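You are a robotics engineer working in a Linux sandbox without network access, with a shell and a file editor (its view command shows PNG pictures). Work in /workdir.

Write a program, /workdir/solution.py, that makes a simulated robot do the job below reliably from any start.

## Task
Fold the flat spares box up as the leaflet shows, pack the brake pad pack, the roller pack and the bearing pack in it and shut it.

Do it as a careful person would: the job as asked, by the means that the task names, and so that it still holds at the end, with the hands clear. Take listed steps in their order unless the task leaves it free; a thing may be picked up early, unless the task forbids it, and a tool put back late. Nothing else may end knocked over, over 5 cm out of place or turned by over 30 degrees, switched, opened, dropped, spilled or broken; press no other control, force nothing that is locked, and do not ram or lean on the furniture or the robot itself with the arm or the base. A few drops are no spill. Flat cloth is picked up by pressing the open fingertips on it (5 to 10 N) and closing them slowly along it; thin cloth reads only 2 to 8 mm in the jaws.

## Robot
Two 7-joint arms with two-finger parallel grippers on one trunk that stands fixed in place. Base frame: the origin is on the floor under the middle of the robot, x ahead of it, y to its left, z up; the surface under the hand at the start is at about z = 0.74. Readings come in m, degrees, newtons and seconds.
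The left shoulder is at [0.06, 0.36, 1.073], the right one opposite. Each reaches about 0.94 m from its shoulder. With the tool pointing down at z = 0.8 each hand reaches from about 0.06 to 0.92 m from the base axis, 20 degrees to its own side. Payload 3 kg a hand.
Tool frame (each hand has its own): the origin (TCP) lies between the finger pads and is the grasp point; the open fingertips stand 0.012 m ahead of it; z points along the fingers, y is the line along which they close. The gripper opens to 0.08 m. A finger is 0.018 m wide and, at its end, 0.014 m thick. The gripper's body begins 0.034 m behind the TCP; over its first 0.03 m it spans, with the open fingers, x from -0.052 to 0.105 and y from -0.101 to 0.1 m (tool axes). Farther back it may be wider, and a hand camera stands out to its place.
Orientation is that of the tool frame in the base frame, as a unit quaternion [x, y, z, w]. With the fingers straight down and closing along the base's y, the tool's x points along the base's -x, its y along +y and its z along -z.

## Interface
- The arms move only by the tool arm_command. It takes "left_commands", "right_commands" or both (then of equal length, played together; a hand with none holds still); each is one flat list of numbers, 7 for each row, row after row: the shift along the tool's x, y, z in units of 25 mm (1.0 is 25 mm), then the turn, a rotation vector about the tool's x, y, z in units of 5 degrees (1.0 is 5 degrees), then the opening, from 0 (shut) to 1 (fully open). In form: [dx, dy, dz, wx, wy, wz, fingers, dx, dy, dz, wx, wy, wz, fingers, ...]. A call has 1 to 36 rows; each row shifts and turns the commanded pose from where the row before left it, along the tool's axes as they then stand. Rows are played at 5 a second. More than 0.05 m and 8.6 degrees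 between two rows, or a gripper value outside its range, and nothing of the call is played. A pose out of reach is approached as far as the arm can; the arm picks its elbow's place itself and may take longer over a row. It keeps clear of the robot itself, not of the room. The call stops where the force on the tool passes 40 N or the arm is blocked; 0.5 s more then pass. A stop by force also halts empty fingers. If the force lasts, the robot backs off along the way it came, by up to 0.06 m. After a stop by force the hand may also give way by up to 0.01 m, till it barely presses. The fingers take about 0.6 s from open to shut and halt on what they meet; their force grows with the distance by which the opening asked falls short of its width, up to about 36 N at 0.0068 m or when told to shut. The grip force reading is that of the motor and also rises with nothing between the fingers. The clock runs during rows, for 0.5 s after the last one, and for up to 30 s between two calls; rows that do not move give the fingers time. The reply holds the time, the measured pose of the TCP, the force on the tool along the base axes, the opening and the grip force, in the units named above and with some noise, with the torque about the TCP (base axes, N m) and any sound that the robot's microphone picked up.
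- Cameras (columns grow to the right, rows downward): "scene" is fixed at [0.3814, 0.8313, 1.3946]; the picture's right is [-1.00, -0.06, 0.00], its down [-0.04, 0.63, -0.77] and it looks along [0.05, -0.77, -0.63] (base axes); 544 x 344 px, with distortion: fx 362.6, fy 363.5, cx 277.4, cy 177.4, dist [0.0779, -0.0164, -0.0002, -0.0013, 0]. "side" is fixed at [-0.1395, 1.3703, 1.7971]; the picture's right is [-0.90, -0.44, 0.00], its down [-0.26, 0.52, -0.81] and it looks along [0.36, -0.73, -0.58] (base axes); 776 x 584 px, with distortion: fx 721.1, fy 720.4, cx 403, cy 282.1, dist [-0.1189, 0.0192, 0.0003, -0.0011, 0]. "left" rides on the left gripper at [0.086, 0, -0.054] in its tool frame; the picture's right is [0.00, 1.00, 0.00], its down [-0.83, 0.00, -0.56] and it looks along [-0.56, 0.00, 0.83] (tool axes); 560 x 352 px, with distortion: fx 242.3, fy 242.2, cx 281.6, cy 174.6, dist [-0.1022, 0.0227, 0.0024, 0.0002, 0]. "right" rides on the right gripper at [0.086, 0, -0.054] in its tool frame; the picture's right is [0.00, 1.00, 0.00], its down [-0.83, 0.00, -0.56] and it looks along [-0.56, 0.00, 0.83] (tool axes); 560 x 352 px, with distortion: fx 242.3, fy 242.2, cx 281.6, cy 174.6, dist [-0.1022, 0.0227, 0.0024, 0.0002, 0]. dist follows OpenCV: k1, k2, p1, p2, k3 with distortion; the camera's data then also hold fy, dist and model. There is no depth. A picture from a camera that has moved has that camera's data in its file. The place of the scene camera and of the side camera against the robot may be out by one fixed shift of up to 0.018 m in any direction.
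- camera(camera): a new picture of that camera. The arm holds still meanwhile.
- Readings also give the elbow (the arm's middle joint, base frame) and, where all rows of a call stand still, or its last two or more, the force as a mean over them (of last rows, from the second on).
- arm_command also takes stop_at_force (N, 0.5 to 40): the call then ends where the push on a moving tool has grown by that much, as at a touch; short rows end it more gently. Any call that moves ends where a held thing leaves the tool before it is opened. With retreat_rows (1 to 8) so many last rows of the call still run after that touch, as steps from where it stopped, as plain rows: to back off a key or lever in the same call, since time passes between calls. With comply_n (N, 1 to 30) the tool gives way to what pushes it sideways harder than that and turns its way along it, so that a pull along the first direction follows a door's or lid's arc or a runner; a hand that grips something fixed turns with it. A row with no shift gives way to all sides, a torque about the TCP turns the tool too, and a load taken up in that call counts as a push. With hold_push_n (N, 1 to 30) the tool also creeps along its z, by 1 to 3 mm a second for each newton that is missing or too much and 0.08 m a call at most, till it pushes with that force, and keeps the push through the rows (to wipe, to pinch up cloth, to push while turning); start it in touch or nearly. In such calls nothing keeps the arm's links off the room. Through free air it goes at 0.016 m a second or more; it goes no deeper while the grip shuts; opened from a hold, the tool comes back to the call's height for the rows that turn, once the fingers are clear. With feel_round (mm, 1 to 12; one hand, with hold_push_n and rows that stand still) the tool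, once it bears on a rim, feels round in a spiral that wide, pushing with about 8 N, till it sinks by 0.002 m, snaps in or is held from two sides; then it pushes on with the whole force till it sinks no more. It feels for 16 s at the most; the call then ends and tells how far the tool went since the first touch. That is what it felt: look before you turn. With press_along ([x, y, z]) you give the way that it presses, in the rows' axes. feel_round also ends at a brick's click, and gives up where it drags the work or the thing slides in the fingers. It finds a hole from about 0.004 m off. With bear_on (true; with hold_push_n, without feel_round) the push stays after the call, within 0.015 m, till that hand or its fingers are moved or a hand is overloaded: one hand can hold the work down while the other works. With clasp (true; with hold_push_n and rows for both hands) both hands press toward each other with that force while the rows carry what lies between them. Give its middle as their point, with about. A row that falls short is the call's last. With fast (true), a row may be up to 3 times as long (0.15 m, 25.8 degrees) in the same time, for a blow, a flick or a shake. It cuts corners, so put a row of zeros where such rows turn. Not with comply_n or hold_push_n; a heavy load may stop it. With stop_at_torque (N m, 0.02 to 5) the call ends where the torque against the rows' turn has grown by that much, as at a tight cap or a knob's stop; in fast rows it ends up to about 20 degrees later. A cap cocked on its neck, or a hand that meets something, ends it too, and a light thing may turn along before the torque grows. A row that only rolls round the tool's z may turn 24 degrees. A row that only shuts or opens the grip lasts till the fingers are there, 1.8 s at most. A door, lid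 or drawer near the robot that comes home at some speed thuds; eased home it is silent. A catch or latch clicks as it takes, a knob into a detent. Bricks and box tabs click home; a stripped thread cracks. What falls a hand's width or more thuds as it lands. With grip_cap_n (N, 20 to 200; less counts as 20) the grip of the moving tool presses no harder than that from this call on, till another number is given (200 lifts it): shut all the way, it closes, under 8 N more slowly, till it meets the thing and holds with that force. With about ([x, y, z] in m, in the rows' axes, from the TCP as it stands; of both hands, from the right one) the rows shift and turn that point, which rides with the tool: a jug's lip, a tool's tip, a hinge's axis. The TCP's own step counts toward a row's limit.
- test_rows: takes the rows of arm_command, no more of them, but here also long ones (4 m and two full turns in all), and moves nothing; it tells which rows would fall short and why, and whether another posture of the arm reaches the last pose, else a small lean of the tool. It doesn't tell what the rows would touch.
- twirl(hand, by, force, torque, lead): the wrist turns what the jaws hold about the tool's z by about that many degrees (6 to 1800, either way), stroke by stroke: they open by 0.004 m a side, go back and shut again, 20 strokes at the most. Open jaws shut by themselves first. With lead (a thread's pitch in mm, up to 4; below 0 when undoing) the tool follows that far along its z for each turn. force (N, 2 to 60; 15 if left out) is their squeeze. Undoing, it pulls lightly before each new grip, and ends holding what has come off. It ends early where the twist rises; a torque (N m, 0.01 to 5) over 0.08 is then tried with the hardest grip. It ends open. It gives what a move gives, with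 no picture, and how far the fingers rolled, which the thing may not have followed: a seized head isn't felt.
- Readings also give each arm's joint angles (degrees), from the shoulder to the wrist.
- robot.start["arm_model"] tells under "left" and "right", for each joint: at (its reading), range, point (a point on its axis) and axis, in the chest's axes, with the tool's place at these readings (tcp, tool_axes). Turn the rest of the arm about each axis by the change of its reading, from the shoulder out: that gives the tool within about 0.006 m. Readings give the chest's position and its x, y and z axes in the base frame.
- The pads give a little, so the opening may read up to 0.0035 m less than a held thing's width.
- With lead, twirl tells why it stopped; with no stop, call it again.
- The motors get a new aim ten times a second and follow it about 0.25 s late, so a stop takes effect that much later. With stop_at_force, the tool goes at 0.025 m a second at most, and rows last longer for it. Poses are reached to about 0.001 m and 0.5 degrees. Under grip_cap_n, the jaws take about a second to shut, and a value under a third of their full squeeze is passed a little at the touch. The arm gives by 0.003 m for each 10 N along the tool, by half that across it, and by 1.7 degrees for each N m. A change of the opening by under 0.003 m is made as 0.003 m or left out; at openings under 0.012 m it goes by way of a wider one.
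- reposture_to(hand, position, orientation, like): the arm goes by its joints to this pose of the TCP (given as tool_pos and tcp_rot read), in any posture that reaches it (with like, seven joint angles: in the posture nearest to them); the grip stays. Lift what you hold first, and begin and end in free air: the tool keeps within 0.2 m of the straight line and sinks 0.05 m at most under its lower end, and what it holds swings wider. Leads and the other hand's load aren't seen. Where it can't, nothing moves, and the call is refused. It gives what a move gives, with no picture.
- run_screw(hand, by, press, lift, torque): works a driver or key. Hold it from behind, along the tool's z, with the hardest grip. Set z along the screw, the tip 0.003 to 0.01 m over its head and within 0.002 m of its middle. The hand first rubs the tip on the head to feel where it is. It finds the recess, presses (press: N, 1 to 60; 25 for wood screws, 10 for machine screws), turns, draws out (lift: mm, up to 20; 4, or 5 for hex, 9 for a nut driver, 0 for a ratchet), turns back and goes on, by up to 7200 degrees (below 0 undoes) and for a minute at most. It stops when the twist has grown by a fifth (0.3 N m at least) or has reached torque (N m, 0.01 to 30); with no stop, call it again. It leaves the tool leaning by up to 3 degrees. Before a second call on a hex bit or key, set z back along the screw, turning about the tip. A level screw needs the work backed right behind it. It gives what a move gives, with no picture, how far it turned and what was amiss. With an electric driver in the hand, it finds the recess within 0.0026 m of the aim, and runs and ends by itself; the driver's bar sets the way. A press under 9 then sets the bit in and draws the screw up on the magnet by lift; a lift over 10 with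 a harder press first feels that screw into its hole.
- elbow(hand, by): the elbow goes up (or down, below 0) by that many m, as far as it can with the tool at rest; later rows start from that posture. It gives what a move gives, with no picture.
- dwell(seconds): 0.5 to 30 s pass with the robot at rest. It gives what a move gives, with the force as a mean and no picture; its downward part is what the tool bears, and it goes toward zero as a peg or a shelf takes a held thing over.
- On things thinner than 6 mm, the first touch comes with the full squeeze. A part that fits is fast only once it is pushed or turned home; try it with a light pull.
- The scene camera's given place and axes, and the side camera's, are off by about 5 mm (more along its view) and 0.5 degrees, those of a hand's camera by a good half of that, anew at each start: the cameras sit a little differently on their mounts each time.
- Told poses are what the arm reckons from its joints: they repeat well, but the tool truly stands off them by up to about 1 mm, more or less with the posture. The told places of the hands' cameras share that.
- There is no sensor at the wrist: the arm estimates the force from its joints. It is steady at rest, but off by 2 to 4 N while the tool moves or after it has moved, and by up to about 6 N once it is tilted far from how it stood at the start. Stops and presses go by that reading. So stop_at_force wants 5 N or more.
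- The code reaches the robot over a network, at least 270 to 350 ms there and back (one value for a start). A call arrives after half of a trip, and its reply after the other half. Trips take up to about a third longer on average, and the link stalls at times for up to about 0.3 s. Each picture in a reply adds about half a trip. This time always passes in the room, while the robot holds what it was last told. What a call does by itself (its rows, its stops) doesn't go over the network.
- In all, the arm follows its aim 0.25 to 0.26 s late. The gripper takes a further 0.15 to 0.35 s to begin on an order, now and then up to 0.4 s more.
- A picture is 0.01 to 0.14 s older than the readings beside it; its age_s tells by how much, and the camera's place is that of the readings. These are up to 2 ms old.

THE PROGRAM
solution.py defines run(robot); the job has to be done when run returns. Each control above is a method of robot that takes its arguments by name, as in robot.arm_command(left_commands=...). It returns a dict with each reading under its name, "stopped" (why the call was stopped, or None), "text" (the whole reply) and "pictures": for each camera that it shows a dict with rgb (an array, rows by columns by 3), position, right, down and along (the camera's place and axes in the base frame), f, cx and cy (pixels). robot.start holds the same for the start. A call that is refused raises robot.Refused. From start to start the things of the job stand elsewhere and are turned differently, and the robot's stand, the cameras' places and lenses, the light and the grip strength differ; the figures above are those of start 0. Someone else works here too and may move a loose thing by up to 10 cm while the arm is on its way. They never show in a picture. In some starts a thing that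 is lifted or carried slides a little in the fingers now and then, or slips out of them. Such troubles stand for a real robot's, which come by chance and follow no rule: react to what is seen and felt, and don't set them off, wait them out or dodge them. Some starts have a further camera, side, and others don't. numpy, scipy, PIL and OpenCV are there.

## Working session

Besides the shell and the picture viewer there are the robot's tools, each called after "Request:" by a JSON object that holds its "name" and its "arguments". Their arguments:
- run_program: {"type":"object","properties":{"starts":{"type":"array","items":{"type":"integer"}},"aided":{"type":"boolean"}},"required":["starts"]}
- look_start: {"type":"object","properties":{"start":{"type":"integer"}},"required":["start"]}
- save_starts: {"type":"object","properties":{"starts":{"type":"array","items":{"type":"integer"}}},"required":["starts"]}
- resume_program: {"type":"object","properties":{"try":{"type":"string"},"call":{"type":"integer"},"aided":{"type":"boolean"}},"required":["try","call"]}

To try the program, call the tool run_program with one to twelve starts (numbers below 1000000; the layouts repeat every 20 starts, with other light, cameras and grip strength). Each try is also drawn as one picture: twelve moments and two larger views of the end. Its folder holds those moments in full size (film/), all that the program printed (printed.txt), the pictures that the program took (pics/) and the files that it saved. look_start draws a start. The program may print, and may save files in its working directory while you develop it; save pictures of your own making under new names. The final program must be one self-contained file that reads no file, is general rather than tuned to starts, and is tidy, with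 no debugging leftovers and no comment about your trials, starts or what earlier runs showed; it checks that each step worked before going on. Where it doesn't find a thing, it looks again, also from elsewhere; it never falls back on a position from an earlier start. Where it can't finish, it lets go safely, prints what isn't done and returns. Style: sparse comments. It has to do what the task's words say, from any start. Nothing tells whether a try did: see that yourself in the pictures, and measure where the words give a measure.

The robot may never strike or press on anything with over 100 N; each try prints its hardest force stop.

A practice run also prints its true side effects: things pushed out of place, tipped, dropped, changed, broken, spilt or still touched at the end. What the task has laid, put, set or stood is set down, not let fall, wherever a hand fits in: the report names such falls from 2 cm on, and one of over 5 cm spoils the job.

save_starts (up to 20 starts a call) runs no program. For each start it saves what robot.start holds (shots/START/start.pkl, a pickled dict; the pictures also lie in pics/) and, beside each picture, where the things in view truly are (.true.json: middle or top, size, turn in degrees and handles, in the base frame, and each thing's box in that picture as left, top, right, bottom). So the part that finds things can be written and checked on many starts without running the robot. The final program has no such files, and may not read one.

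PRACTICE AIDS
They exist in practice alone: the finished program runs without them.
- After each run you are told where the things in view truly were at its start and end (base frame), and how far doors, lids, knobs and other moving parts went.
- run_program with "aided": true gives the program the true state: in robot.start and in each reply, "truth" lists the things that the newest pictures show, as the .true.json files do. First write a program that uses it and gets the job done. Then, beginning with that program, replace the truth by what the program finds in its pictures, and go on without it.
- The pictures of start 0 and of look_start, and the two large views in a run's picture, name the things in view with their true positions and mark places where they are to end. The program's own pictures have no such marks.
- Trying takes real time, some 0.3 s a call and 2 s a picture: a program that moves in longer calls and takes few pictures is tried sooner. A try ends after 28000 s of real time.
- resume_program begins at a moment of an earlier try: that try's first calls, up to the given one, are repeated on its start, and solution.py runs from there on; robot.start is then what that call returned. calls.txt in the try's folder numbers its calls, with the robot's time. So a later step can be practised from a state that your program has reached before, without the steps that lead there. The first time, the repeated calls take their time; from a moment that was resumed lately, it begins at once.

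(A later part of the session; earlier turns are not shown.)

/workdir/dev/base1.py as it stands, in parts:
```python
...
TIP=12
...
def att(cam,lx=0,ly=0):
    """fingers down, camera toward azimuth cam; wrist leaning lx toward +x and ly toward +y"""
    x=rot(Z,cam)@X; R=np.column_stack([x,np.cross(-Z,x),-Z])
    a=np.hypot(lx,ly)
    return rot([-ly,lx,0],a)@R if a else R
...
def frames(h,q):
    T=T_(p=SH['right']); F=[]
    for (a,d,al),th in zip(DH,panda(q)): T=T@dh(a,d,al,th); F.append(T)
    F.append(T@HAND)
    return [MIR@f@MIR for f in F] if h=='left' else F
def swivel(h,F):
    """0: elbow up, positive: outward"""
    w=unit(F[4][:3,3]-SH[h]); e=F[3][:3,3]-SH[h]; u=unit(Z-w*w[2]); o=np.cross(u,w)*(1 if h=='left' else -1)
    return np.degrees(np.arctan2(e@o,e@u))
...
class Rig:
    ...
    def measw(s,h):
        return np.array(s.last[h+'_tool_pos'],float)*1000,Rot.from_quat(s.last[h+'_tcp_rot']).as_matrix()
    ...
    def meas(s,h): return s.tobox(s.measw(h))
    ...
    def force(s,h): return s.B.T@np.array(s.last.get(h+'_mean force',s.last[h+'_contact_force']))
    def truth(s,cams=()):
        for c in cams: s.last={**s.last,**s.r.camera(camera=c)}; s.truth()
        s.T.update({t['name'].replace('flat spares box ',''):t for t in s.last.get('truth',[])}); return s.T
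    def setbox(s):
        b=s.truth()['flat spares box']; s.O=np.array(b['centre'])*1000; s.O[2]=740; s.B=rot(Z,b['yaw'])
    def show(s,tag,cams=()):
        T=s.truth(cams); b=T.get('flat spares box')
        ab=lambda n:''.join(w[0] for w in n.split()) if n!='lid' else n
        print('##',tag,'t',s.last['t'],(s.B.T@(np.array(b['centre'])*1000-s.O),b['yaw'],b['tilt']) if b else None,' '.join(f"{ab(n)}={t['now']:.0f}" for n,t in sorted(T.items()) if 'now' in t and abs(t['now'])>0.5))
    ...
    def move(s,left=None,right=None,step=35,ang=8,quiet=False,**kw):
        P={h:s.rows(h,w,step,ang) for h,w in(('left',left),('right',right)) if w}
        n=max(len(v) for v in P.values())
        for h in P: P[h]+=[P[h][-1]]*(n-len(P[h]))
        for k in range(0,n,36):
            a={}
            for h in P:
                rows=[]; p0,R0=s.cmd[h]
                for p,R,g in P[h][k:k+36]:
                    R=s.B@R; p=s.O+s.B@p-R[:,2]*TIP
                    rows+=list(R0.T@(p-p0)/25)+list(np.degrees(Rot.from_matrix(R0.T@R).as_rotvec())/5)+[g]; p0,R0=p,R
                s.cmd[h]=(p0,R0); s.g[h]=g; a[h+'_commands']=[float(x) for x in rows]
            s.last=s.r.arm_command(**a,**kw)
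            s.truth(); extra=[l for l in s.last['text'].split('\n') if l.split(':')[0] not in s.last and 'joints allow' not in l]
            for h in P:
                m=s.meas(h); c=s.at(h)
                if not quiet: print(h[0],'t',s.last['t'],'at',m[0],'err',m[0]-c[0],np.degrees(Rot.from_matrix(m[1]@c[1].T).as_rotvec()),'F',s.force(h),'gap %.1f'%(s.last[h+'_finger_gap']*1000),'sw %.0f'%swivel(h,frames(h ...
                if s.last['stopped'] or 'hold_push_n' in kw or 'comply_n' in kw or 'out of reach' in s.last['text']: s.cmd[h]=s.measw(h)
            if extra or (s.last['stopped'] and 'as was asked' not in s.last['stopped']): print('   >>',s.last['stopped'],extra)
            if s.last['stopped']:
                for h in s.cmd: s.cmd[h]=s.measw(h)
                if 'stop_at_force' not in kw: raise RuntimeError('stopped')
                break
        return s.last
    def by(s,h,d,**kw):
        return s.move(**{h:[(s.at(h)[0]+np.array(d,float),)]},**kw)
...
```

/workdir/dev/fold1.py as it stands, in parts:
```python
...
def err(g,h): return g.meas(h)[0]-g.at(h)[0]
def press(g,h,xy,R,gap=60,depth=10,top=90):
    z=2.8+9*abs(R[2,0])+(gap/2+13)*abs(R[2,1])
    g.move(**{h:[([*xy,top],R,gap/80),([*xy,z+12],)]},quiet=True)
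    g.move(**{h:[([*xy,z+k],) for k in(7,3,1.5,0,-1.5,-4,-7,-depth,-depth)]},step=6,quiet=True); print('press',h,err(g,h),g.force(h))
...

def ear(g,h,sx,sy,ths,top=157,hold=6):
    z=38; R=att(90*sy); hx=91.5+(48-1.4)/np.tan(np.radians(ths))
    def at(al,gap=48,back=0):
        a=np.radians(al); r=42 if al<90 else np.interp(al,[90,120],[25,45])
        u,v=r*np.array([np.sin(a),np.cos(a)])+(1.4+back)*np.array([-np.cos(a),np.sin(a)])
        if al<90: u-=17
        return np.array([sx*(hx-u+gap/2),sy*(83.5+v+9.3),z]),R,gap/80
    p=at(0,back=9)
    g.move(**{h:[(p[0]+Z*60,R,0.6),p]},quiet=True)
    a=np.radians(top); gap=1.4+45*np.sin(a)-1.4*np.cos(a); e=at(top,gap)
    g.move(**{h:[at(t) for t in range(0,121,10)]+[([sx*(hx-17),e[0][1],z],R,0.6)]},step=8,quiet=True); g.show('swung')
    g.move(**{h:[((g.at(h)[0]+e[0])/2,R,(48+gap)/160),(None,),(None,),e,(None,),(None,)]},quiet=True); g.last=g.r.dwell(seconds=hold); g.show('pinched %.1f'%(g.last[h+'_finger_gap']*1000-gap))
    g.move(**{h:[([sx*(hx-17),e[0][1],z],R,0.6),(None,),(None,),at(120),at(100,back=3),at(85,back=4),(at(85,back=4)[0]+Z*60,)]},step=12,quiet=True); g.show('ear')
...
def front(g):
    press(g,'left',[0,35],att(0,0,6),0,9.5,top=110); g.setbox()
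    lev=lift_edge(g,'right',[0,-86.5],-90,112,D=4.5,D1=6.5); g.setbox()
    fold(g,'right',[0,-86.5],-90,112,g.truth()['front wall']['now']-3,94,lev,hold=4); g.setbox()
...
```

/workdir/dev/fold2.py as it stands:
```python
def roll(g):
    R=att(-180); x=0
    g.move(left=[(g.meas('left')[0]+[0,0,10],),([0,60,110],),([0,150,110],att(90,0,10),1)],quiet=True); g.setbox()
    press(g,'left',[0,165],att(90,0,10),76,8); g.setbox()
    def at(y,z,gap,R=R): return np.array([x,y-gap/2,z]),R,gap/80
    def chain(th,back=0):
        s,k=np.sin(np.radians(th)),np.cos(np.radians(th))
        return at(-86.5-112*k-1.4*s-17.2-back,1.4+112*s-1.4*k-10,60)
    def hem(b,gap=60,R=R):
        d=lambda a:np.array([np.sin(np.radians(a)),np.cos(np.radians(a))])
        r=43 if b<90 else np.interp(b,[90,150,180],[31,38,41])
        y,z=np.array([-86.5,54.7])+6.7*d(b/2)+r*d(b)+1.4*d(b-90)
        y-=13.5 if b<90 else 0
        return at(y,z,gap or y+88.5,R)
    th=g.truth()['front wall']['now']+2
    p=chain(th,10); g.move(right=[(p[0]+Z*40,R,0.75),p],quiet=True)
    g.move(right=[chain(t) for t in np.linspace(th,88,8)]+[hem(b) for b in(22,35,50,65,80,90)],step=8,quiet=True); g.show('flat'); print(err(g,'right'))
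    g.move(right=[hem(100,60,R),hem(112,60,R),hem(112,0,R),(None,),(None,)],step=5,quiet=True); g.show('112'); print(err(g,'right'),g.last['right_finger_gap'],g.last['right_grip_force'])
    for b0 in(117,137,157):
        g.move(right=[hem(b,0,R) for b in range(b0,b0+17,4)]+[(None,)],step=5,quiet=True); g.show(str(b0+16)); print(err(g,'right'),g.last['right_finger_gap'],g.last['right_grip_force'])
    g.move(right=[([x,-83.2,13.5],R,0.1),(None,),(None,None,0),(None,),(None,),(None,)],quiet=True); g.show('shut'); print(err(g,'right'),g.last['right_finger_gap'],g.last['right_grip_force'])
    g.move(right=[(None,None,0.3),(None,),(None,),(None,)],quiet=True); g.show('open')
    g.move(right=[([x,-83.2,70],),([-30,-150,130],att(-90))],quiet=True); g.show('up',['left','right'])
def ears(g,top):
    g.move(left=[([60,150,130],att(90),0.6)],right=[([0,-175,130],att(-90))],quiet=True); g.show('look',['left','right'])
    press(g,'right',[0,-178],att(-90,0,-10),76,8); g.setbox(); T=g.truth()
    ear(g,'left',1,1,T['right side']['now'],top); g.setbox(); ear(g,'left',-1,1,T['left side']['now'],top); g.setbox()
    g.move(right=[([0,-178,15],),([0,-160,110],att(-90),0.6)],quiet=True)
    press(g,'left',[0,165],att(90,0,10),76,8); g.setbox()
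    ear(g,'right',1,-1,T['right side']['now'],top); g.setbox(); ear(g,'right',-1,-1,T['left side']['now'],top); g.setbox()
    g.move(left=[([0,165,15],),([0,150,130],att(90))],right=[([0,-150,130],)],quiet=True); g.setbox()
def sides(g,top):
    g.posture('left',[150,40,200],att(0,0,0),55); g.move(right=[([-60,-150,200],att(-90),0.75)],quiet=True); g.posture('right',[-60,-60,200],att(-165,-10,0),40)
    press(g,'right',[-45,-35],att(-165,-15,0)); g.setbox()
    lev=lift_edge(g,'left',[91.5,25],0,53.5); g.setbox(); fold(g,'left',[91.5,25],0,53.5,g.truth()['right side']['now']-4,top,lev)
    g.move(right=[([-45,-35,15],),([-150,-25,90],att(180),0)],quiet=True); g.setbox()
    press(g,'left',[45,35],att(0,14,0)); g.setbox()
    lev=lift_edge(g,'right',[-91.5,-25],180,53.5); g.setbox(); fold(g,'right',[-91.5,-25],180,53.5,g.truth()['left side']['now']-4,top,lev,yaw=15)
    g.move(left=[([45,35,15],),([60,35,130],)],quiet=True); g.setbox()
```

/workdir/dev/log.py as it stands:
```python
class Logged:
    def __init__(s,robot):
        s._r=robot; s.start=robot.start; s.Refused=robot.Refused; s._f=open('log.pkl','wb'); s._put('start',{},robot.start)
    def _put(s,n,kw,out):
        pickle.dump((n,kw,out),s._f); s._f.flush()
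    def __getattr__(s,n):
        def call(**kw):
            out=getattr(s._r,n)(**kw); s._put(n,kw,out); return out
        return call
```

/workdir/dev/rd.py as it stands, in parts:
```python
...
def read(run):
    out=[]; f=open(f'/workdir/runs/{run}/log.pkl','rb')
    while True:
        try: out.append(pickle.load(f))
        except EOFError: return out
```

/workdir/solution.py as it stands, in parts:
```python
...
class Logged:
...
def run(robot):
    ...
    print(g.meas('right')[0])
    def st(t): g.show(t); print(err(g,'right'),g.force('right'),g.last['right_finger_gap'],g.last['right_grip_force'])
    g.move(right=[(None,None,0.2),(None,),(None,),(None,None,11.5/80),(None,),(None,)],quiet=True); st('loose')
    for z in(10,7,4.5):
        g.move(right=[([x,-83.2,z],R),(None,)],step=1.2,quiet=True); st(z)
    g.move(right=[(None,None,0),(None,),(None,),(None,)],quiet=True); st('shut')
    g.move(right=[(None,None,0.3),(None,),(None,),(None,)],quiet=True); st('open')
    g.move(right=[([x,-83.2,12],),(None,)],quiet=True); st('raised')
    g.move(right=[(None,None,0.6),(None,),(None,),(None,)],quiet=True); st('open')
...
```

Request:
{"name": "resume_program", "arguments": {"try": "034_start2", "call": 78, "aided": true}}

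```text
start 2: the program ran to its end; ended at 273 s after 13 calls; force stops 0; side effects: spares box inner is still touched; spares box lid is still touched; spares box roll is still touched; picture: runs/035_start2/film.png
truly, at the start (base frame, m): flat spares box middle [0.449, 0.109, 0.741], turned -1.0 degrees; brake pad pack middle [0.438, -0.238, 0.75], turned -107.0 degrees; flat spares box inside top [0.449, 0.111, 0.743], turned -1.0 degrees; roller pack middle [0.619, -0.097, 0.75], turned -84.0 degrees; bearing pack middle [0.553, -0.288, 0.749], turned -136.0 degrees; leaflet middle [0.822, 0.07, 0.873], turned -86.0 degrees; flat spares box right side middle [0.568, 0.108, 0.741], turned to 0.0 degrees (shut 90.0, open 0.0); flat spares box right back ear middle [0.569, 0.221, 0.741], turned to 0.0 degrees (shut 90.0, open 0.0); flat spares box right front ear middle [0.566, -0.004, 0.741], turned to -0.0 degrees (shut 90.0, open 0.0); flat spares box right lid wing middle [0.559, 0.333, 0.741], turned to 0.0 degrees (shut 90.0, open 0.0); flat spares box inner wall middle [0.448, -0.063, 0.741], turned to -0.0 degrees (shut 90.0, open 0.0); flat spares box back wall middle [0.451, 0.223, 0.741], turned to -0.0 degrees (shut 90.0, open 0.0); flat spares box wall top middle [0.448, -0.034, 0.741], turned to -0.0 degrees (shut 90.0, open 0.0); flat spares box front wall middle [0.448, -0.004, 0.741], turned to -0.0 degrees (shut 90.0, open 0.0); flat spares box lid middle [0.452, 0.331, 0.741], turned to 0.0 degrees (shut 90.0, open 0.0); flat spares box left front ear middle [0.33, -0.002, 0.741], turned to -0.0 degrees (shut 90.0, open 0.0)
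truly, at the end (base frame, m): flat spares box middle [0.449, 0.158, 0.741], turned 0.0 degrees; brake pad pack middle [0.438, -0.238, 0.75], turned -107.0 degrees; flat spares box inside top [0.449, 0.159, 0.743], turned 0.0 degrees; roller pack middle [0.619, -0.097, 0.75], turned -84.0 degrees; bearing pack middle [0.553, -0.288, 0.749], turned -136.0 degrees; flat spares box front wall middle [0.45, 0.071, 0.768], turned to 89.5 degrees (shut 90.0, open 0.0); flat spares box inner wall middle [0.449, 0.088, 0.775], turned to 98.2 degrees (shut 90.0, open 0.0); flat spares box wall top middle [0.449, 0.074, 0.797], turned to 56.0 degrees (shut 90.0, open 0.0); flat spares box back wall middle [0.448, 0.271, 0.741], turned to -0.1 degrees (shut 90.0, open 0.0); flat spares box lid middle [0.447, 0.379, 0.741], turned to 0.1 degrees (shut 90.0, open 0.0); flat spares box left back ear middle [0.385, 0.245, 0.769], turned to 81.5 degrees (shut 90.0, open 0.0); flat spares box right back ear middle [0.511, 0.246, 0.769], turned to 81.2 degrees (shut 90.0, open 0.0); flat spares box left side middle [0.356, 0.157, 0.768], turned to 88.2 degrees (shut 90.0, open 0.0); flat spares box left lid wing middle [0.339, 0.381, 0.742], turned to 0.3 degrees (shut 90.0, open 0.0); flat spares box right lid wing middle [0.554, 0.383, 0.742], turned to 0.3 degrees (shut 90.0, open 0.0); flat spares box right side middle [0.541, 0.158, 0.768], turned to 88.2 degrees (shut 90.0, open 0.0)
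truly, parts that move: flat spares box right side turns from 90 (shut) to 0 (open) degrees: 0 at the start, 0 to 148.3 on the way, 88.2 at the end; flat spares box right back ear turns from 90 (shut) to 0 (open) degrees: 0 at the start, -34.3 to 141.6 on the way, 81.2 at the end; flat spares box right front ear turns from 90 (shut) to 0 (open) degrees: -0 at the start, -34.3 to 139.1 on the way, 89.6 at the end; flat spares box right lid wing turns from 90 (shut) to 0 (open) degrees: 0 at the start, 0 to 0.3 on the way, 0.3 at the end; flat spares box inner wall turns from 90 (shut) to 0 (open) degrees: -0 at the start, -0.5 to 121.5 on the way, 98.2 at the end; flat spares box back wall turns from 90 (shut) to 0 (open) degrees: -0 at the start, -1.3 to 0.4 on the way, -0.1 at the end; flat spares box wall top turns from 90 (shut) to 0 (open) degrees: -0 at the start, -0.2 to 67.7 on the way, 56 at the end; flat spares box front wall turns from 90 (shut) to 0 (open) degrees: -0 at the start, -1.5 to 91.6 on the way, 89.5 at the end
## start t 253.0 (array([449., 158., 742.]), 0.0, 0) bw=-1 fw=90 iw=121 lbe=82 lfe=90 rbe=81 rfe=90 wt=58
[  0.  -83.7  15.1]
## loose t 258.1 (array([0., 0., 2.]), 0.0, 0) fw=90 iw=121 lbe=82 lfe=90 rbe=81 rfe=90 wt=56
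[-0.6  0.4 -0.3] [ 3.4  2.3 -0.2] 0.0117 1.8
## 10 t 260.1 (array([0., 0., 2.]), 0.0, 0) fw=90 iw=119 lbe=82 lfe=90 ls=88 rbe=81 rfe=90 wt=56
[-0.7  0.9  2.8] [ 2.  -1.7 10.8] 0.012 2.9
## 7 t 261.7 (array([0., 0., 2.]), 0.0, 0) fw=90 iw=116 lbe=82 lfe=90 ls=88 rbe=81 rfe=90 wt=59
[-0.7  1.1  5.5] [ 0.8 -4.1 17.6] 0.0122 3.2
## 4.5 t 263.4 (array([0., 0., 2.]), 0.0, 0) fw=90 iw=112 lbe=82 lfe=90 ls=88 rbe=81 rfe=90 wt=64
[-0.6  1.   7.7] [-1.1 -3.9 21.9] 0.0125 4.3
## shut t 265.4 (array([0., 0., 2.]), 0.0, 0) fw=90 iw=112 lbe=82 lfe=90 ls=88 rbe=81 rfe=90 wt=68
[-0.5 -0.5  7.3] [-1.9 -8.  20.4] 0.0091 32.0
## open t 268.3 (array([0., 0., 2.]), 0.0, 0) fw=89 iw=109 lbe=82 lfe=90 ls=88 rbe=81 rfe=90 wt=61
[-0.7 -0.2  8.1] [2.1 1.1 0.7] 0.0242 0.5
## raised t 269.5 (array([0., 0., 1.]), 0.0, 0) fw=90 iw=107 lbe=82 lfe=90 ls=88 rbe=81 rfe=90 wt=61
[-0.6  1.3  0.5] [ 0.4 -0.7  7.1] 0.0242 1.0
## open t 271.9 (array([0., 0., 1.]), 0.0, 0) fw=90 iw=98 lbe=82 lfe=90 ls=88 rbe=81 rfe=90 wt=56
[-0.7  1.2  1.2] [ 0.4 -0.6  2.5] 0.0484 0.2
## up t 271.9 (array([0., 0., 1.]), 0.0, 0) fw=90 iw=98 lbe=82 lfe=90 ls=88 rbe=81 rfe=90 wt=56
```

```bash
cd /workdir; sed -n 11,18p runs/034_start2/calls.txt; cat > /tmp/e.py <<'EOF'
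def run(robot):
    g=Rig(Logged(robot)); g.show('start',['left','right','side']); g.setbox()
    g.cmd['right']=(g.cmd['right'][0]-[0,0,7.8],g.cmd['right'][1])
    p,R=g.meas('left'); print(p)
    g.last=g.r.dwell(seconds=1); print(g.force('left'))
    q=p+[-2.9,1,-7.1]
    def cyc(q,hold):
        g.move(left=[(p+[8,0,8],),(q,),(None,)],step=4,quiet=True); g.show('top'); print(err(g,'left'),g.force('left'))
        for k in hold: g.last=g.r.dwell(seconds=k); g.show('held'); print(g.force('left'))
        g.move(left=[(p+[8,0,8],),(p+[30,0,25],),(p+[55,0,25],),(None,)],step=6,quiet=True); g.show('set')
        g.last=g.r.dwell(seconds=3); g.show('later')
        g.move(left=[(p+[30,0,25],)],step=6,quiet=True)
    cyc(q,[8,22]); cyc(q,[30]); cyc(q+[-2,0,-5],[8])
EOF
cat dev/base1.py dev/log.py dev/fold1.py dev/fold2.py /tmp/e.py > solution.py
```

```text
11 26.1 s arm_command
12 29.9 s arm_command
13 32.0 s arm_command
14 38.8 s arm_command
15 47.6 s dwell
16 50.2 s arm_command
17 52.0 s arm_command
18 54.0 s arm_command
```

Request:
{"name": "resume_program", "arguments": {"try": "034_start2", "call": 14, "aided": true}}

```text
start 2: the program ran to its end; ended at 152 s after 20 calls; force stops 0; side effects: spares box is still touched; spares box right side is still touched; picture: runs/036_start2/film.png
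truly, at the start (base frame, m): flat spares box middle [0.449, 0.109, 0.741], turned -1.0 degrees; brake pad pack middle [0.438, -0.238, 0.75], turned -107.0 degrees; flat spares box inside top [0.449, 0.111, 0.743], turned -1.0 degrees; roller pack middle [0.619, -0.097, 0.75], turned -84.0 degrees; bearing pack middle [0.553, -0.288, 0.749], turned -136.0 degrees; leaflet middle [0.822, 0.07, 0.873], turned -86.0 degrees; flat spares box right side middle [0.568, 0.108, 0.741], turned to 0.0 degrees (shut 90.0, open 0.0); flat spares box right back ear middle [0.569, 0.221, 0.741], turned to 0.0 degrees (shut 90.0, open 0.0); flat spares box right front ear middle [0.566, -0.004, 0.741], turned to -0.0 degrees (shut 90.0, open 0.0); flat spares box right lid wing middle [0.559, 0.333, 0.741], turned to 0.0 degrees (shut 90.0, open 0.0); flat spares box inner wall middle [0.448, -0.063, 0.741], turned to -0.0 degrees (shut 90.0, open 0.0); flat spares box back wall middle [0.451, 0.223, 0.741], turned to -0.0 degrees (shut 90.0, open 0.0); flat spares box wall top middle [0.448, -0.034, 0.741], turned to -0.0 degrees (shut 90.0, open 0.0); flat spares box front wall middle [0.448, -0.004, 0.741], turned to -0.0 degrees (shut 90.0, open 0.0); flat spares box lid middle [0.452, 0.331, 0.741], turned to 0.0 degrees (shut 90.0, open 0.0); flat spares box left front ear middle [0.33, -0.002, 0.741], turned to -0.0 degrees (shut 90.0, open 0.0)
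truly, at the end (base frame, m): flat spares box middle [0.443, 0.113, 0.741], turned 0.0 degrees; brake pad pack middle [0.438, -0.238, 0.75], turned -107.0 degrees; flat spares box inside top [0.443, 0.115, 0.743], turned 0.0 degrees; roller pack middle [0.619, -0.097, 0.75], turned -84.0 degrees; bearing pack middle [0.553, -0.288, 0.749], turned -136.0 degrees; flat spares box right side middle [0.529, 0.114, 0.767], turned to 103.3 degrees (shut 90.0, open 0.0); flat spares box left side middle [0.325, 0.113, 0.742], turned to 0.2 degrees (shut 90.0, open 0.0); flat spares box right back ear middle [0.543, 0.222, 0.771], turned to -31.6 degrees (shut 90.0, open 0.0); flat spares box front wall middle [0.444, 0.0, 0.742], turned to 0.0 degrees (shut 90.0, open 0.0); flat spares box left front ear middle [0.326, 0.0, 0.742], turned to 0.0 degrees (shut 90.0, open 0.0); flat spares box wall top middle [0.444, -0.03, 0.742], turned to -0.0 degrees (shut 90.0, open 0.0); flat spares box right front ear middle [0.547, 0.007, 0.771], turned to -37.0 degrees (shut 90.0, open 0.0); flat spares box back wall middle [0.443, 0.227, 0.742], turned to 0.1 degrees (shut 90.0, open 0.0); flat spares box inner wall middle [0.444, -0.059, 0.742], turned to -0.0 degrees (shut 90.0, open 0.0); flat spares box left back ear middle [0.325, 0.225, 0.742], turned to 0.1 degrees (shut 90.0, open 0.0); flat spares box right lid wing middle [0.55, 0.339, 0.742], turned to 0.0 degrees (shut 90.0, open 0.0)
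truly, parts that move: flat spares box right side turns from 90 (shut) to 0 (open) degrees: 0 at the start, 0 to 157 on the way, 103.3 at the end; flat spares box right back ear turns from 90 (shut) to 0 (open) degrees: 0 at the start, -57.4 to 0 on the way, -31.6 at the end; flat spares box right front ear turns from 90 (shut) to 0 (open) degrees: -0 at the start, -65.9 to -0 on the way, -37 at the end; flat spares box right lid wing turns from 90 (shut) to 0 (open) degrees: 0 at the start, 0 to 0 on the way, 0 at the end; flat spares box inner wall turns from 90 (shut) to 0 (open) degrees: -0 at the start, -0 to -0 on the way, -0 at the end; flat spares box back wall turns from 90 (shut) to 0 (open) degrees: -0 at the start, -0 to 0.1 on the way, 0.1 at the end; flat spares box wall top turns from 90 (shut) to 0 (open) degrees: -0 at the start, -0 to -0 on the way, -0 at the end; flat spares box front wall turns from 90 (shut) to 0 (open) degrees: -0 at the start, -0 to -0 on the way, 0 at the end
## start t 38.8 (array([443., 113., 741.]), 0.0, 0) rbe=-28 rfe=-28 rs=147
[66.1 23.2 28.1]
[6.7 1.6 9.1]
## top t 44.6 (array([0., 0., 1.]), 0.0, 0) rbe=-49 rfe=-49 rs=153
[-0.1 -1.8  0.8] [ 9.2 -3.7 12.6]
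## held t 53.4 (array([0., 0., 1.]), 0.0, 0) rbe=-57 rfe=-62 rs=156
[ 8.6 -3.1 11.6]
## held t 76.2 (array([0., 0., 1.]), 0.0, 0) rbe=-57 rfe=-62 rs=156
[ 8.2 -2.4 11.7]
## set t 80.0 (array([0., 0., 1.]), 0.0, 0) rbe=-32 rfe=-35 rs=93
## later t 83.8 (array([0., 0., 1.]), 0.0, 0) rbe=-32 rfe=-35 rs=93
## top t 89.1 (array([0., 0., 1.]), 0.0, 0) rbe=-56 rfe=-62 rs=156
[ 0.2 -1.5 -1.3] [12.9 -1.5 10.7]
## held t 119.9 (array([0., 0., 1.]), 0.0, 0) rbe=-57 rfe=-62 rs=156
[12.1 -0.8 10.9]
## set t 123.7 (array([0., 0., 1.]), 0.0, 0) rbe=-32 rfe=-35 rs=93
## later t 127.6 (array([0., 0., 1.]), 0.0, 0) rbe=-32 rfe=-35 rs=93
## top t 133.1 (array([0., 0., 1.]), 0.0, 0) rbe=-57 rfe=-66 rs=157
[ 1.1 -1.9  3.1] [13.6 -1.  21.1]
## held t 141.9 (array([0., 0., 1.]), 0.0, 0) rbe=-57 rfe=-66 rs=157
[13.3 -0.8 21.3]
## set t 145.8 (array([0., 0., 1.]), 0.0, 0) rbe=-32 rfe=-37 rs=94
## later t 149.6 (array([0., 0., 1.]), 0.0, 0) rbe=-32 rfe=-37 rs=94
```

```bash
cd /workdir; python3 - <<'EOF'
s=open('/workdir/dev/fold2.py').read()
s=s[:s.index('def ears(g,top)')]+'''def ear(g,h,sx,sy,ths,top=138,hold=6,a0=-40):
    z=38; R=att(90*sy); hx=91.5+(48-1.4)/np.tan(np.radians(ths))
    def at(al,gap=48,back=0):
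        a=np.radians(al); r=42 if al<90 else np.interp(al,[90,120],[25,45])
        u,v=r*np.array([np.sin(a),np.cos(a)])+(1.4+back)*np.array([-np.cos(a),np.sin(a)])
        if al<90: u-=17
        gap=np.interp(al,[0,60],[0,gap])
        return np.array([sx*(hx-u+gap/2),sy*(83.5+v+9.3),z]),R,gap/80
    p=at(a0,back=9)
    g.move(**{h:[(p[0]+Z*60,R,0),p]},quiet=True)
    a=np.radians(top); gap=1.4+45*np.sin(a)-1.4*np.cos(a); e=at(top,gap)
    g.move(**{h:[at(t) for t in range(a0+10,121,10)]+[([sx*(hx-17),e[0][1],z],R,0.6)]},step=9,quiet=True)
    g.move(**{h:[e,(None,),(None,)]},quiet=True); g.last=g.r.dwell(seconds=hold); g.show('pinched %.1f'%(g.last[h+'_finger_gap']*1000-gap))
    g.move(**{h:[([sx*(hx-17),e[0][1],z],R,0.6),(None,),(None,),at(120),at(100,back=3),at(85,back=4),(at(85,back=4)[0]+Z*60,)]},step=12,quiet=True); g.show('ear')
def nudge(g,h,sx,sy):
    R=att(90*sy); P=lambda x,z:([sx*(x-24),sy*25,z],R,0.6)
    g.move(**{h:[P(106,85),P(106,42)]},quiet=True)
    g.move(**{h:[P(90.5,42),(None,),P(100,42),P(100,52)]},step=4,quiet=True); g.move(**{h:[P(100,90)]},quiet=True); g.show('nudged')
def ears(g,top):
    g.move(left=[([60,150,130],att(90),0.6)],right=[([0,-175,130],att(-90))],quiet=True); g.show('look',['left','right'])
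    press(g,'right',[0,-178],att(-90,0,-10),76,8); g.setbox(); T=g.truth()
    ear(g,'left',1,1,T['right side']['now'],top); g.setbox(); ear(g,'left',-1,1,T['left side']['now'],top); g.setbox()
    g.move(right=[([0,-178,15],),([0,-160,110],att(-90),0.6)],quiet=True)
    press(g,'left',[0,165],att(90,0,10),76,8); g.setbox()
    ear(g,'right',1,-1,T['right side']['now'],top); g.setbox(); nudge(g,'right',1,-1); ear(g,'right',-1,-1,T['left side']['now'],top); g.setbox(); nudge(g,'right',-1,-1)
    g.move(left=[([0,165,15],),([0,150,130],att(90))],right=[([0,-150,130],)],quiet=True); g.setbox()
'''+s[s.index('def sides(g,top)'):]
a=s.index("    g.move(right=[([x,-83.2,13.5],R,0.1)"); b=s.index('def ear(g')
s=s[:a]+'''    def st(t): g.show(t); print(err(g,'right'),g.force('right'),g.last['right_finger_gap'],g.last['right_grip_force'])
    g.move(right=[([x,-83.0,12],R,11.5/80),(None,),(None,)],step=2,quiet=True); st('loose')
    g.move(right=[([x,-83.0,5],R),(None,)],step=1.2,quiet=True); st('palm')
    g.move(right=[(None,None,0),(None,),(None,),(None,)],quiet=True); st('shut')
    g.move(right=[(None,None,0.3),(None,),(None,),(None,)],quiet=True); st('open')
    g.move(right=[([x,-83.2,16],),(None,None,0.6),(None,),(None,),(None,)],quiet=True); st('raised')
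'''+s[b:]
open('/workdir/dev/fold2.py','w').write(s)
EOF
cat > /tmp/e.py <<'EOF'
def run(robot):
    g=Rig(Logged(robot)); g.show('start',['left','right','side']); g.setbox()
    sides(g,158); ears(g,138); front(g); roll(g)
EOF
cat dev/base1.py dev/log.py dev/fold1.py dev/fold2.py /tmp/e.py > solution.py
```

```text
(no output)
```

Request:
{"name": "run_program", "arguments": {"starts": [2], "aided": true}}

```text
start 2: the program crashed; ended at 264 s after 82 calls; force stops 0; side effects: spares box front is still touched; spares box inner is still touched; spares box lid is still touched; picture: runs/037_start2/film.png
truly, at the start (base frame, m): flat spares box middle [0.449, 0.109, 0.741], turned -1.0 degrees; brake pad pack middle [0.438, -0.238, 0.75], turned -107.0 degrees; flat spares box inside top [0.449, 0.111, 0.743], turned -1.0 degrees; roller pack middle [0.619, -0.097, 0.75], turned -84.0 degrees; bearing pack middle [0.553, -0.288, 0.749], turned -136.0 degrees; leaflet middle [0.822, 0.07, 0.873], turned -86.0 degrees; flat spares box right side middle [0.568, 0.108, 0.741], turned to 0.0 degrees (shut 90.0, open 0.0); flat spares box right back ear middle [0.569, 0.221, 0.741], turned to 0.0 degrees (shut 90.0, open 0.0); flat spares box right front ear middle [0.566, -0.004, 0.741], turned to -0.0 degrees (shut 90.0, open 0.0); flat spares box right lid wing middle [0.559, 0.333, 0.741], turned to 0.0 degrees (shut 90.0, open 0.0); flat spares box inner wall middle [0.448, -0.063, 0.741], turned to -0.0 degrees (shut 90.0, open 0.0); flat spares box back wall middle [0.451, 0.223, 0.741], turned to -0.0 degrees (shut 90.0, open 0.0); flat spares box wall top middle [0.448, -0.034, 0.741], turned to -0.0 degrees (shut 90.0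, open 0.0); flat spares box front wall middle [0.448, -0.004, 0.741], turned to -0.0 degrees (shut 90.0, open 0.0); flat spares box lid middle [0.452, 0.331, 0.741], turned to 0.0 degrees (shut 90.0, open 0.0); flat spares box left front ear middle [0.33, -0.002, 0.741], turned to -0.0 degrees (shut 90.0, open 0.0)
truly, at the end (base frame, m): flat spares box middle [0.45, 0.112, 0.741], turned 0.0 degrees; brake pad pack middle [0.438, -0.238, 0.75], turned -107.0 degrees; flat spares box inside top [0.45, 0.114, 0.743], turned 0.0 degrees; roller pack middle [0.619, -0.097, 0.75], turned -84.0 degrees; bearing pack middle [0.553, -0.288, 0.749], turned -136.0 degrees; flat spares box inner wall middle [0.45, 0.047, 0.772], turned to 49.1 degrees (shut 90.0, open 0.0); flat spares box front wall middle [0.45, 0.026, 0.768], turned to 90.5 degrees (shut 90.0, open 0.0); flat spares box wall top middle [0.45, 0.03, 0.794], turned to 97.6 degrees (shut 90.0, open 0.0); flat spares box lid middle [0.449, 0.334, 0.741], turned to 0.0 degrees (shut 90.0, open 0.0); flat spares box back wall middle [0.45, 0.226, 0.741], turned to -0.0 degrees (shut 90.0, open 0.0); flat spares box right front ear middle [0.512, 0.03, 0.768], turned to 90.5 degrees (shut 90.0, open 0.0); flat spares box left front ear middle [0.388, 0.029, 0.768], turned to 90.5 degrees (shut 90.0, open 0.0); flat spares box right back ear middle [0.512, 0.2, 0.768], turned to 81.5 degrees (shut 90.0, open 0.0); flat spares box left back ear middle [0.387, 0.2, 0.768], turned to 80.5 degrees (shut 90.0, open 0.0); flat spares box right side middle [0.541, 0.113, 0.768], turned to 90.4 degrees (shut 90.0, open 0.0); flat spares box left side middle [0.359, 0.112, 0.768], turned to 90.3 degrees (shut 90.0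, open 0.0)
truly, parts that move: flat spares box right side turns from 90 (shut) to 0 (open) degrees: 0 at the start, 0 to 155.6 on the way, 90.4 at the end; flat spares box right back ear turns from 90 (shut) to 0 (open) degrees: 0 at the start, -59 to 138.7 on the way, 81.5 at the end; flat spares box right front ear turns from 90 (shut) to 0 (open) degrees: -0 at the start, -61.3 to 138.7 on the way, 90.5 at the end; flat spares box right lid wing turns from 90 (shut) to 0 (open) degrees: 0 at the start, 0 to 0.2 on the way, 0.2 at the end; flat spares box inner wall turns from 90 (shut) to 0 (open) degrees: -0 at the start, -0.5 to 49.1 on the way, 49.1 at the end; flat spares box back wall turns from 90 (shut) to 0 (open) degrees: -0 at the start, -0.3 to 0.2 on the way, -0 at the end; flat spares box wall top turns from 90 (shut) to 0 (open) degrees: -0 at the start, -0.2 to 97.7 on the way, 97.6 at the end; flat spares box front wall turns from 90 (shut) to 0 (open) degrees: -0 at the start, -0 to 90.8 on the way, 90.5 at the end
4 (array([0., 0., 2.]), 0.0, 0) lbe=81 lfe=-35 ls=86 rbe=82 rfe=139 rs=86
## ear t 166.6 (array([0., 0., 2.]), 0.0, 0) lbe=81 lfe=-35 ls=86 rbe=82 rfe=82 rs=85
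## nudged t 172.9 (array([0., 0., 2.]), 0.0, 0) lbe=81 lfe=-35 ls=86 rbe=82 rfe=82 rs=91
## pinched -0.1 t 188.7 (array([1., 0., 2.]), 0.0, 0) lbe=81 lfe=141 ls=90 rbe=82 rfe=82 rs=91
## ear t 192.1 (array([1., 0., 2.]), 0.0, 0) lbe=81 lfe=80 ls=86 rbe=82 rfe=82 rs=91
## nudged t 198.2 (array([0., 0., 2.]), 0.0, 0) lbe=80 lfe=80 ls=92 rbe=82 rfe=82 rs=91
press left [-0.2  1.4  8.8] [-5.7  4.8 26.3]
lift right lev 0.1 3.6147192759830777 1.3095609994450115 [  1.6 -11.8   5.7] end 0.7
## top t 218.6 (array([1., 1., 1.]), 0.0, 0) fw=26 iw=14 lbe=80 lfe=81 ls=88 rbe=82 rfe=82 rs=89 wt=23
## set t 221.4 (array([1., 1., 1.]), 0.0, 0) fw=6 lbe=80 lfe=80 ls=88 rbe=82 rfe=82 rs=88 wt=6
## top t 230.4 (array([ 0., -1.,  1.]), 0.0, 0) fw=85 iw=7 lbe=80 lfe=89 ls=85 rbe=82 rfe=89 rs=86 wt=15
[1.9 0.1 0.9] [ 1.1 -1.7 -0.3]
## set t 237.8 (array([ 0., -1.,  1.]), 0.0, 0) fw=47 iw=1 lbe=80 lfe=82 ls=85 rbe=82 rfe=83 rs=86 wt=8
press left [0.8 2.3 8.1] [-7.6  1.9 26.3]
## flat t 256.7 (array([0., 0., 1.]), 0.0, 0) fw=91 iw=15 lbe=80 lfe=98 ls=85 rbe=82 rfe=98 rs=86 wt=69
[1.5 0.  1.5]
## 112 t 259.3 (array([0., 0., 1.]), 0.0, 0) fw=90 iw=32 lbe=80 lfe=94 ls=87 rbe=82 rfe=94 rs=87 wt=73
[1.4 1.3 2.3] 0.04 3.2
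## 133 t 261.3 (array([0., 0., 1.]), 0.0, 0) fw=90 iw=33 lbe=80 lfe=93 ls=90 rbe=82 rfe=93 rs=90 wt=93
[1.8 1.4 2. ] 0.0359 0.0
   >> stopped in row 6 (right hand): the held thing left the tool; the commanded pose is now the measured one []
Traceback (most recent call last):
  File "solution.py", line 274, in run
    sides(g,158); ears(g,138); front(g); roll(g)
                                         ~~~~^^^
  File "solution.py", line 231, in roll
    g.move(right=[hem(b,0,R) for b in range(b0,b0+17,4)]+[(None,)],step=5,quiet=True); g.show(str(b0+16)); print(err(g,'right'),g.last['right_finger_gap'],g.last['right_grip_force'])
    ~~~~~~^^^^^^^^^^^^^^^^^^^^^^^^^^^^^^^^^^^^^^^^^^^^^^^^^^^^^^^^^^^^^^^^^^^^^^^^^^^
  File "solution.py", line 102, in move
    if 'stop_at_force' not in kw: raise RuntimeError('stopped')
                                  ^^^^^^^^^^^^^^^^^^^^^^^^^^^^^
RuntimeError: stopped
```

```bash
cd /workdir; tail -12 runs/037_start2/calls.txt; python3 - <<'EOF'
s=open('/workdir/dev/base1.py').read()
old=s[s.index("        for k in range(0,n,36):"):s.index("    def by(s")]
new='''        k=0
        while k<n:
            a={}
            for h in P:
                rows=[]; p0,R0=s.cmd[h]
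                for p,R,g in P[h][k:k+36]:
                    R=s.B@R; p=s.O+s.B@p-R[:,2]*TIP
                    rows+=list(R0.T@(p-p0)/25)+list(np.degrees(Rot.from_matrix(R0.T@R).as_rotvec())/5)+[g]; p0,R0=p,R
                s.cmd[h]=(p0,R0); s.g[h]=g; a[h+'_commands']=[float(x) for x in rows]
            s.last=s.r.arm_command(**a,**kw)
            s.truth(); extra=[l for l in s.last['text'].split('\\n') if l.split(':')[0] not in s.last and 'joints allow' not in l]
            for h in P:
                m=s.meas(h); c=s.at(h)
                if not quiet: print(h[0],'t',s.last['t'],'at',m[0],'err',m[0]-c[0],np.degrees(Rot.from_matrix(m[1]@c[1].T).as_rotvec()),'F',s.force(h),'gap %.1f'%(s.last[h+'_finger_gap']*1000),'sw %.0f'%swivel(h,frames(h,s.last[h+'_joint angles'])))
                if 'hold_push_n' in kw or 'comply_n' in kw or 'out of reach' in s.last['text']: s.cmd[h]=s.measw(h)
            why=s.last['stopped']
            if extra or (why and 'as was asked' not in why): print('   >>',why,extra,{q:v for q,v in s.last.items() if 'sound' in q or 'heard' in q})
            if why:
                if 'held thing left' in why:
                    for h in s.cmd:
                        if h not in P: P[h]=[(*s.at(h),s.g[h])]*n
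                for h in s.cmd: s.cmd[h]=s.measw(h)
                if 'held thing left' in why: k+=int(why.split('row ')[1].split()[0].strip(':'))-1; continue
                if 'stop_at_force' not in kw: raise RuntimeError('stopped')
                break
            k+=36
        return s.last
'''
open('/workdir/dev/base1.py','w').write(s.replace(old,new))
EOF
cat > /tmp/e.py <<'EOF'
def run(robot):
    g=Rig(Logged(robot)); g.show('start',['left','right','side']); g.setbox()
    g.cmd['left']=(g.cmd['left'][0]-[0,0,7.8],g.cmd['left'][1]); R=att(-180); x=0
    g.cmd['right']=(g.cmd['right'][0]-[1.8,1.4,2],g.cmd['right'][1])
    def at(y,z,gap,R=R): return np.array([x,y-gap/2,z]),R,gap/80
    def hem(b,gap=60,R=R):
        d=lambda a:np.array([np.sin(np.radians(a)),np.cos(np.radians(a))])
        r=43 if b<90 else np.interp(b,[90,150,180],[31,38,41])
        y,z=np.array([-86.5,54.7])+6.7*d(b/2)+r*d(b)+1.4*d(b-90)
        return at(y,z,gap or y+88.5,R)
    def st(t): g.show(t); print(err(g,'right'),g.force('right'),g.last['right_finger_gap'],g.last['right_grip_force'],[l for l in g.last['text'].split('\n') if 'click' in l])
    for b0 in(137,157):
        g.move(right=[hem(b,0,R) for b in range(b0,b0+17,4)]+[(None,)],step=5,quiet=True); st(b0+16)
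    g.move(right=[([x,-83.0,12],R,11.5/80),(None,),(None,)],step=2,quiet=True); st('loose')
    g.move(right=[(None,None,0),(None,),(None,),(None,)],quiet=True); st('shut')
    g.move(right=[(None,None,0.3),(None,),(None,),(None,)],quiet=True); st('open')
    g.move(right=[([x,-83.2,16],),(None,None,0.6),(None,),(None,),(None,)],quiet=True); st('raised')
EOF
cat dev/base1.py dev/log.py dev/fold1.py dev/fold2.py /tmp/e.py > solution.py
```

```text
71 229.4 s arm_command
72 230.4 s arm_command
73 235.2 s dwell
74 237.8 s arm_command
75 241.9 s arm_command
76 243.5 s arm_command
77 246.1 s arm_command
78 249.8 s arm_command
79 256.7 s arm_command
80 259.3 s arm_command
81 261.3 s arm_command
82 264.0 s arm_command
```

Request:
{"name": "resume_program", "arguments": {"try": "037_start2", "call": 81, "aided": true}}

```text
start 2: the program ran to its end; ended at 276 s after 9 calls; force stops 0; side effects: spares box inner is still touched; spares box lid is still touched; picture: runs/038_start2/film.png
truly, at the start (base frame, m): flat spares box middle [0.449, 0.109, 0.741], turned -1.0 degrees; brake pad pack middle [0.438, -0.238, 0.75], turned -107.0 degrees; flat spares box inside top [0.449, 0.111, 0.743], turned -1.0 degrees; roller pack middle [0.619, -0.097, 0.75], turned -84.0 degrees; bearing pack middle [0.553, -0.288, 0.749], turned -136.0 degrees; leaflet middle [0.822, 0.07, 0.873], turned -86.0 degrees; flat spares box right side middle [0.568, 0.108, 0.741], turned to 0.0 degrees (shut 90.0, open 0.0); flat spares box right back ear middle [0.569, 0.221, 0.741], turned to 0.0 degrees (shut 90.0, open 0.0); flat spares box right front ear middle [0.566, -0.004, 0.741], turned to -0.0 degrees (shut 90.0, open 0.0); flat spares box right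 lid wing middle [0.559, 0.333, 0.741], turned to 0.0 degrees (shut 90.0, open 0.0); flat spares box inner wall middle [0.448, -0.063, 0.741], turned to -0.0 degrees (shut 90.0, open 0.0); flat spares box back wall middle [0.451, 0.223, 0.741], turned to -0.0 degrees (shut 90.0, open 0.0); flat spares box wall top middle [0.448, -0.034, 0.741], turned to -0.0 degrees (shut 90.0, open 0.0); flat spares box front wall middle [0.448, -0.004, 0.741], turned to -0.0 degrees (shut 90.0, open 0.0); flat spares box lid middle [0.452, 0.331, 0.741], turned to 0.0 degrees (shut 90.0, open 0.0); flat spares box left front ear middle [0.33, -0.002, 0.741], turned to -0.0 degrees (shut 90.0, open 0.0)
truly, at the end (base frame, m): flat spares box middle [0.45, 0.112, 0.742], turned 0.0 degrees; brake pad pack middle [0.438, -0.238, 0.75], turned -107.0 degrees; flat spares box inside top [0.45, 0.114, 0.743], turned 0.0 degrees; roller pack middle [0.619, -0.097, 0.75], turned -84.0 degrees; bearing pack middle [0.553, -0.288, 0.749], turned -136.0 degrees; flat spares box front wall middle [0.451, 0.025, 0.768], turned to 88.2 degrees (shut 90.0, open 0.0); flat spares box inner wall middle [0.451, 0.044, 0.772], turned to 66.7 degrees (shut 90.0, open 0.0); flat spares box wall top middle [0.451, 0.028, 0.795], turned to 86.0 degrees (shut 90.0, open 0.0); flat spares box lid middle [0.449, 0.334, 0.741], turned to 0.2 degrees (shut 90.0, open 0.0); flat spares box back wall middle [0.45, 0.226, 0.742], turned to -0.2 degrees (shut 90.0, open 0.0); flat spares box right front ear middle [0.513, 0.029, 0.768], turned to 89.5 degrees (shut 90.0, open 0.0); flat spares box left front ear middle [0.389, 0.029, 0.768], turned to 89.5 degrees (shut 90.0, open 0.0); flat spares box right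 back ear middle [0.512, 0.2, 0.768], turned to 81.4 degrees (shut 90.0, open 0.0); flat spares box left back ear middle [0.387, 0.2, 0.768], turned to 80.5 degrees (shut 90.0, open 0.0); flat spares box right lid wing middle [0.557, 0.338, 0.742], turned to 0.2 degrees (shut 90.0, open 0.0); flat spares box right side middle [0.542, 0.113, 0.768], turned to 90.4 degrees (shut 90.0, open 0.0)
truly, parts that move: flat spares box right side turns from 90 (shut) to 0 (open) degrees: 0 at the start, 0 to 155.6 on the way, 90.4 at the end; flat spares box right back ear turns from 90 (shut) to 0 (open) degrees: 0 at the start, -59 to 138.7 on the way, 81.4 at the end; flat spares box right front ear turns from 90 (shut) to 0 (open) degrees: -0 at the start, -61.3 to 138.7 on the way, 89.5 at the end; flat spares box right lid wing turns from 90 (shut) to 0 (open) degrees: 0 at the start, 0 to 0.2 on the way, 0.2 at the end; flat spares box inner wall turns from 90 (shut) to 0 (open) degrees: -0 at the start, -0.5 to 73.8 on the way, 66.7 at the end; flat spares box back wall turns from 90 (shut) to 0 (open) degrees: -0 at the start, -0.3 to 0.2 on the way, -0.2 at the end; flat spares box wall top turns from 90 (shut) to 0 (open) degrees: -0 at the start, -0.2 to 98.2 on the way, 86 at the end; flat spares box front wall turns from 90 (shut) to 0 (open) degrees: -0 at the start, -0 to 90.8 on the way, 88.2 at the end
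## start t 261.3 (array([450., 112., 741.]), 0.0, 0) fw=90 iw=33 lbe=80 lfe=93 ls=90 rbe=82 rfe=93 rs=90 wt=93
## 153 t 264.8 (array([0., 0., 1.]), 0.0, 0) fw=90 iw=48 lbe=80 lfe=91 ls=90 rbe=82 rfe=91 rs=90 wt=98
[1.5 1.3 3.2] [1.1 0.4 5.5] 0.0278 2.1 []
## 173 t 267.5 (array([0., 0., 1.]), 0.0, 0) fw=90 iw=67 lbe=80 lfe=90 ls=90 rbe=82 rfe=90 rs=90 wt=94
[1.6 3.5 7.8] [-0.7 -0.7 17.8] 0.02 19.8 []
## loose t 269.1 (array([0., 0., 1.]), 0.0, 0) fw=89 iw=72 lbe=80 lfe=90 ls=90 rbe=82 rfe=90 rs=90 wt=90
[ 1.8  4.8 11.2] [-0.1  1.5 24.4] 0.019 28.1 []
## shut t 270.7 (array([0., 0., 1.]), 0.0, 0) fw=89 iw=74 lbe=80 lfe=90 ls=90 rbe=81 rfe=90 rs=90 wt=89
[ 1.8  4.8 11.2] [-0.2  1.4 24.5] 0.0187 27.7 []
## open t 273.8 (array([0., 0., 2.]), 0.0, 0) fw=88 iw=74 lbe=80 lfe=90 ls=90 rbe=81 rfe=90 rs=90 wt=84
[ 1.8  5.4 11.9] [ 1.1  1.4 -0.7] 0.0239 1.3 []
## raised t 276.0 (array([0., 0., 2.]), 0.0, 0) fw=88 iw=67 lbe=80 lfe=90 ls=90 rbe=81 rfe=90 rs=90 wt=86
[1.5 1.1 0.7] [2.3 0.8 1.6] 0.0481 0.0 []
```

```bash
cd /workdir; cat > /tmp/e.py <<'EOF'
def run(robot):
    g=Rig(Logged(robot)); g.show('start',['left','right','side']); g.setbox()
    g.cmd['left']=(g.cmd['left'][0]-[0,0,7.8],g.cmd['left'][1]); R=att(-180); x=0
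    g.cmd['right']=(g.cmd['right'][0]-[1.8,1.4,2],g.cmd['right'][1])
    def at(y,z,gap,R=R): return np.array([x,y-gap/2,z]),R,gap/80
    def hem(b,gap=60,R=R):
        d=lambda a:np.array([np.sin(np.radians(a)),np.cos(np.radians(a))])
        y,z=np.array([-79.8,54.5])+45*d(b)+1.4*d(b-90)
        return at(y,max(z,13.5),gap or y+88.5,R)
    def st(t): g.show(t); print(err(g,'right'),g.force('right'),g.last['right_finger_gap'],g.last['right_grip_force'],[l for l in g.last['text'].split('\n') if 'click' in l])
    g.move(right=[hem(122,0),(None,),(None,)]+[hem(b,0,R) for b in range(126,155,4)]+[(None,)],step=5,quiet=True); st(154)
    for gap in(22,18,14,10,0):
        g.move(right=[(np.array([x,-88.2+max(gap,9.5)/2,14]),R,gap/80),(None,),(None,),(None,)],step=2,quiet=True); st(gap)
    g.move(right=[(None,None,0.3),(None,),(None,),(None,)],quiet=True); st('open')
    g.move(right=[([x,-83.2,16],),(None,None,0.6),(None,),(None,),(None,)],quiet=True); st('raised')
EOF
cat dev/base1.py dev/log.py dev/fold1.py dev/fold2.py /tmp/e.py > solution.py
```

```text
(no output)
```

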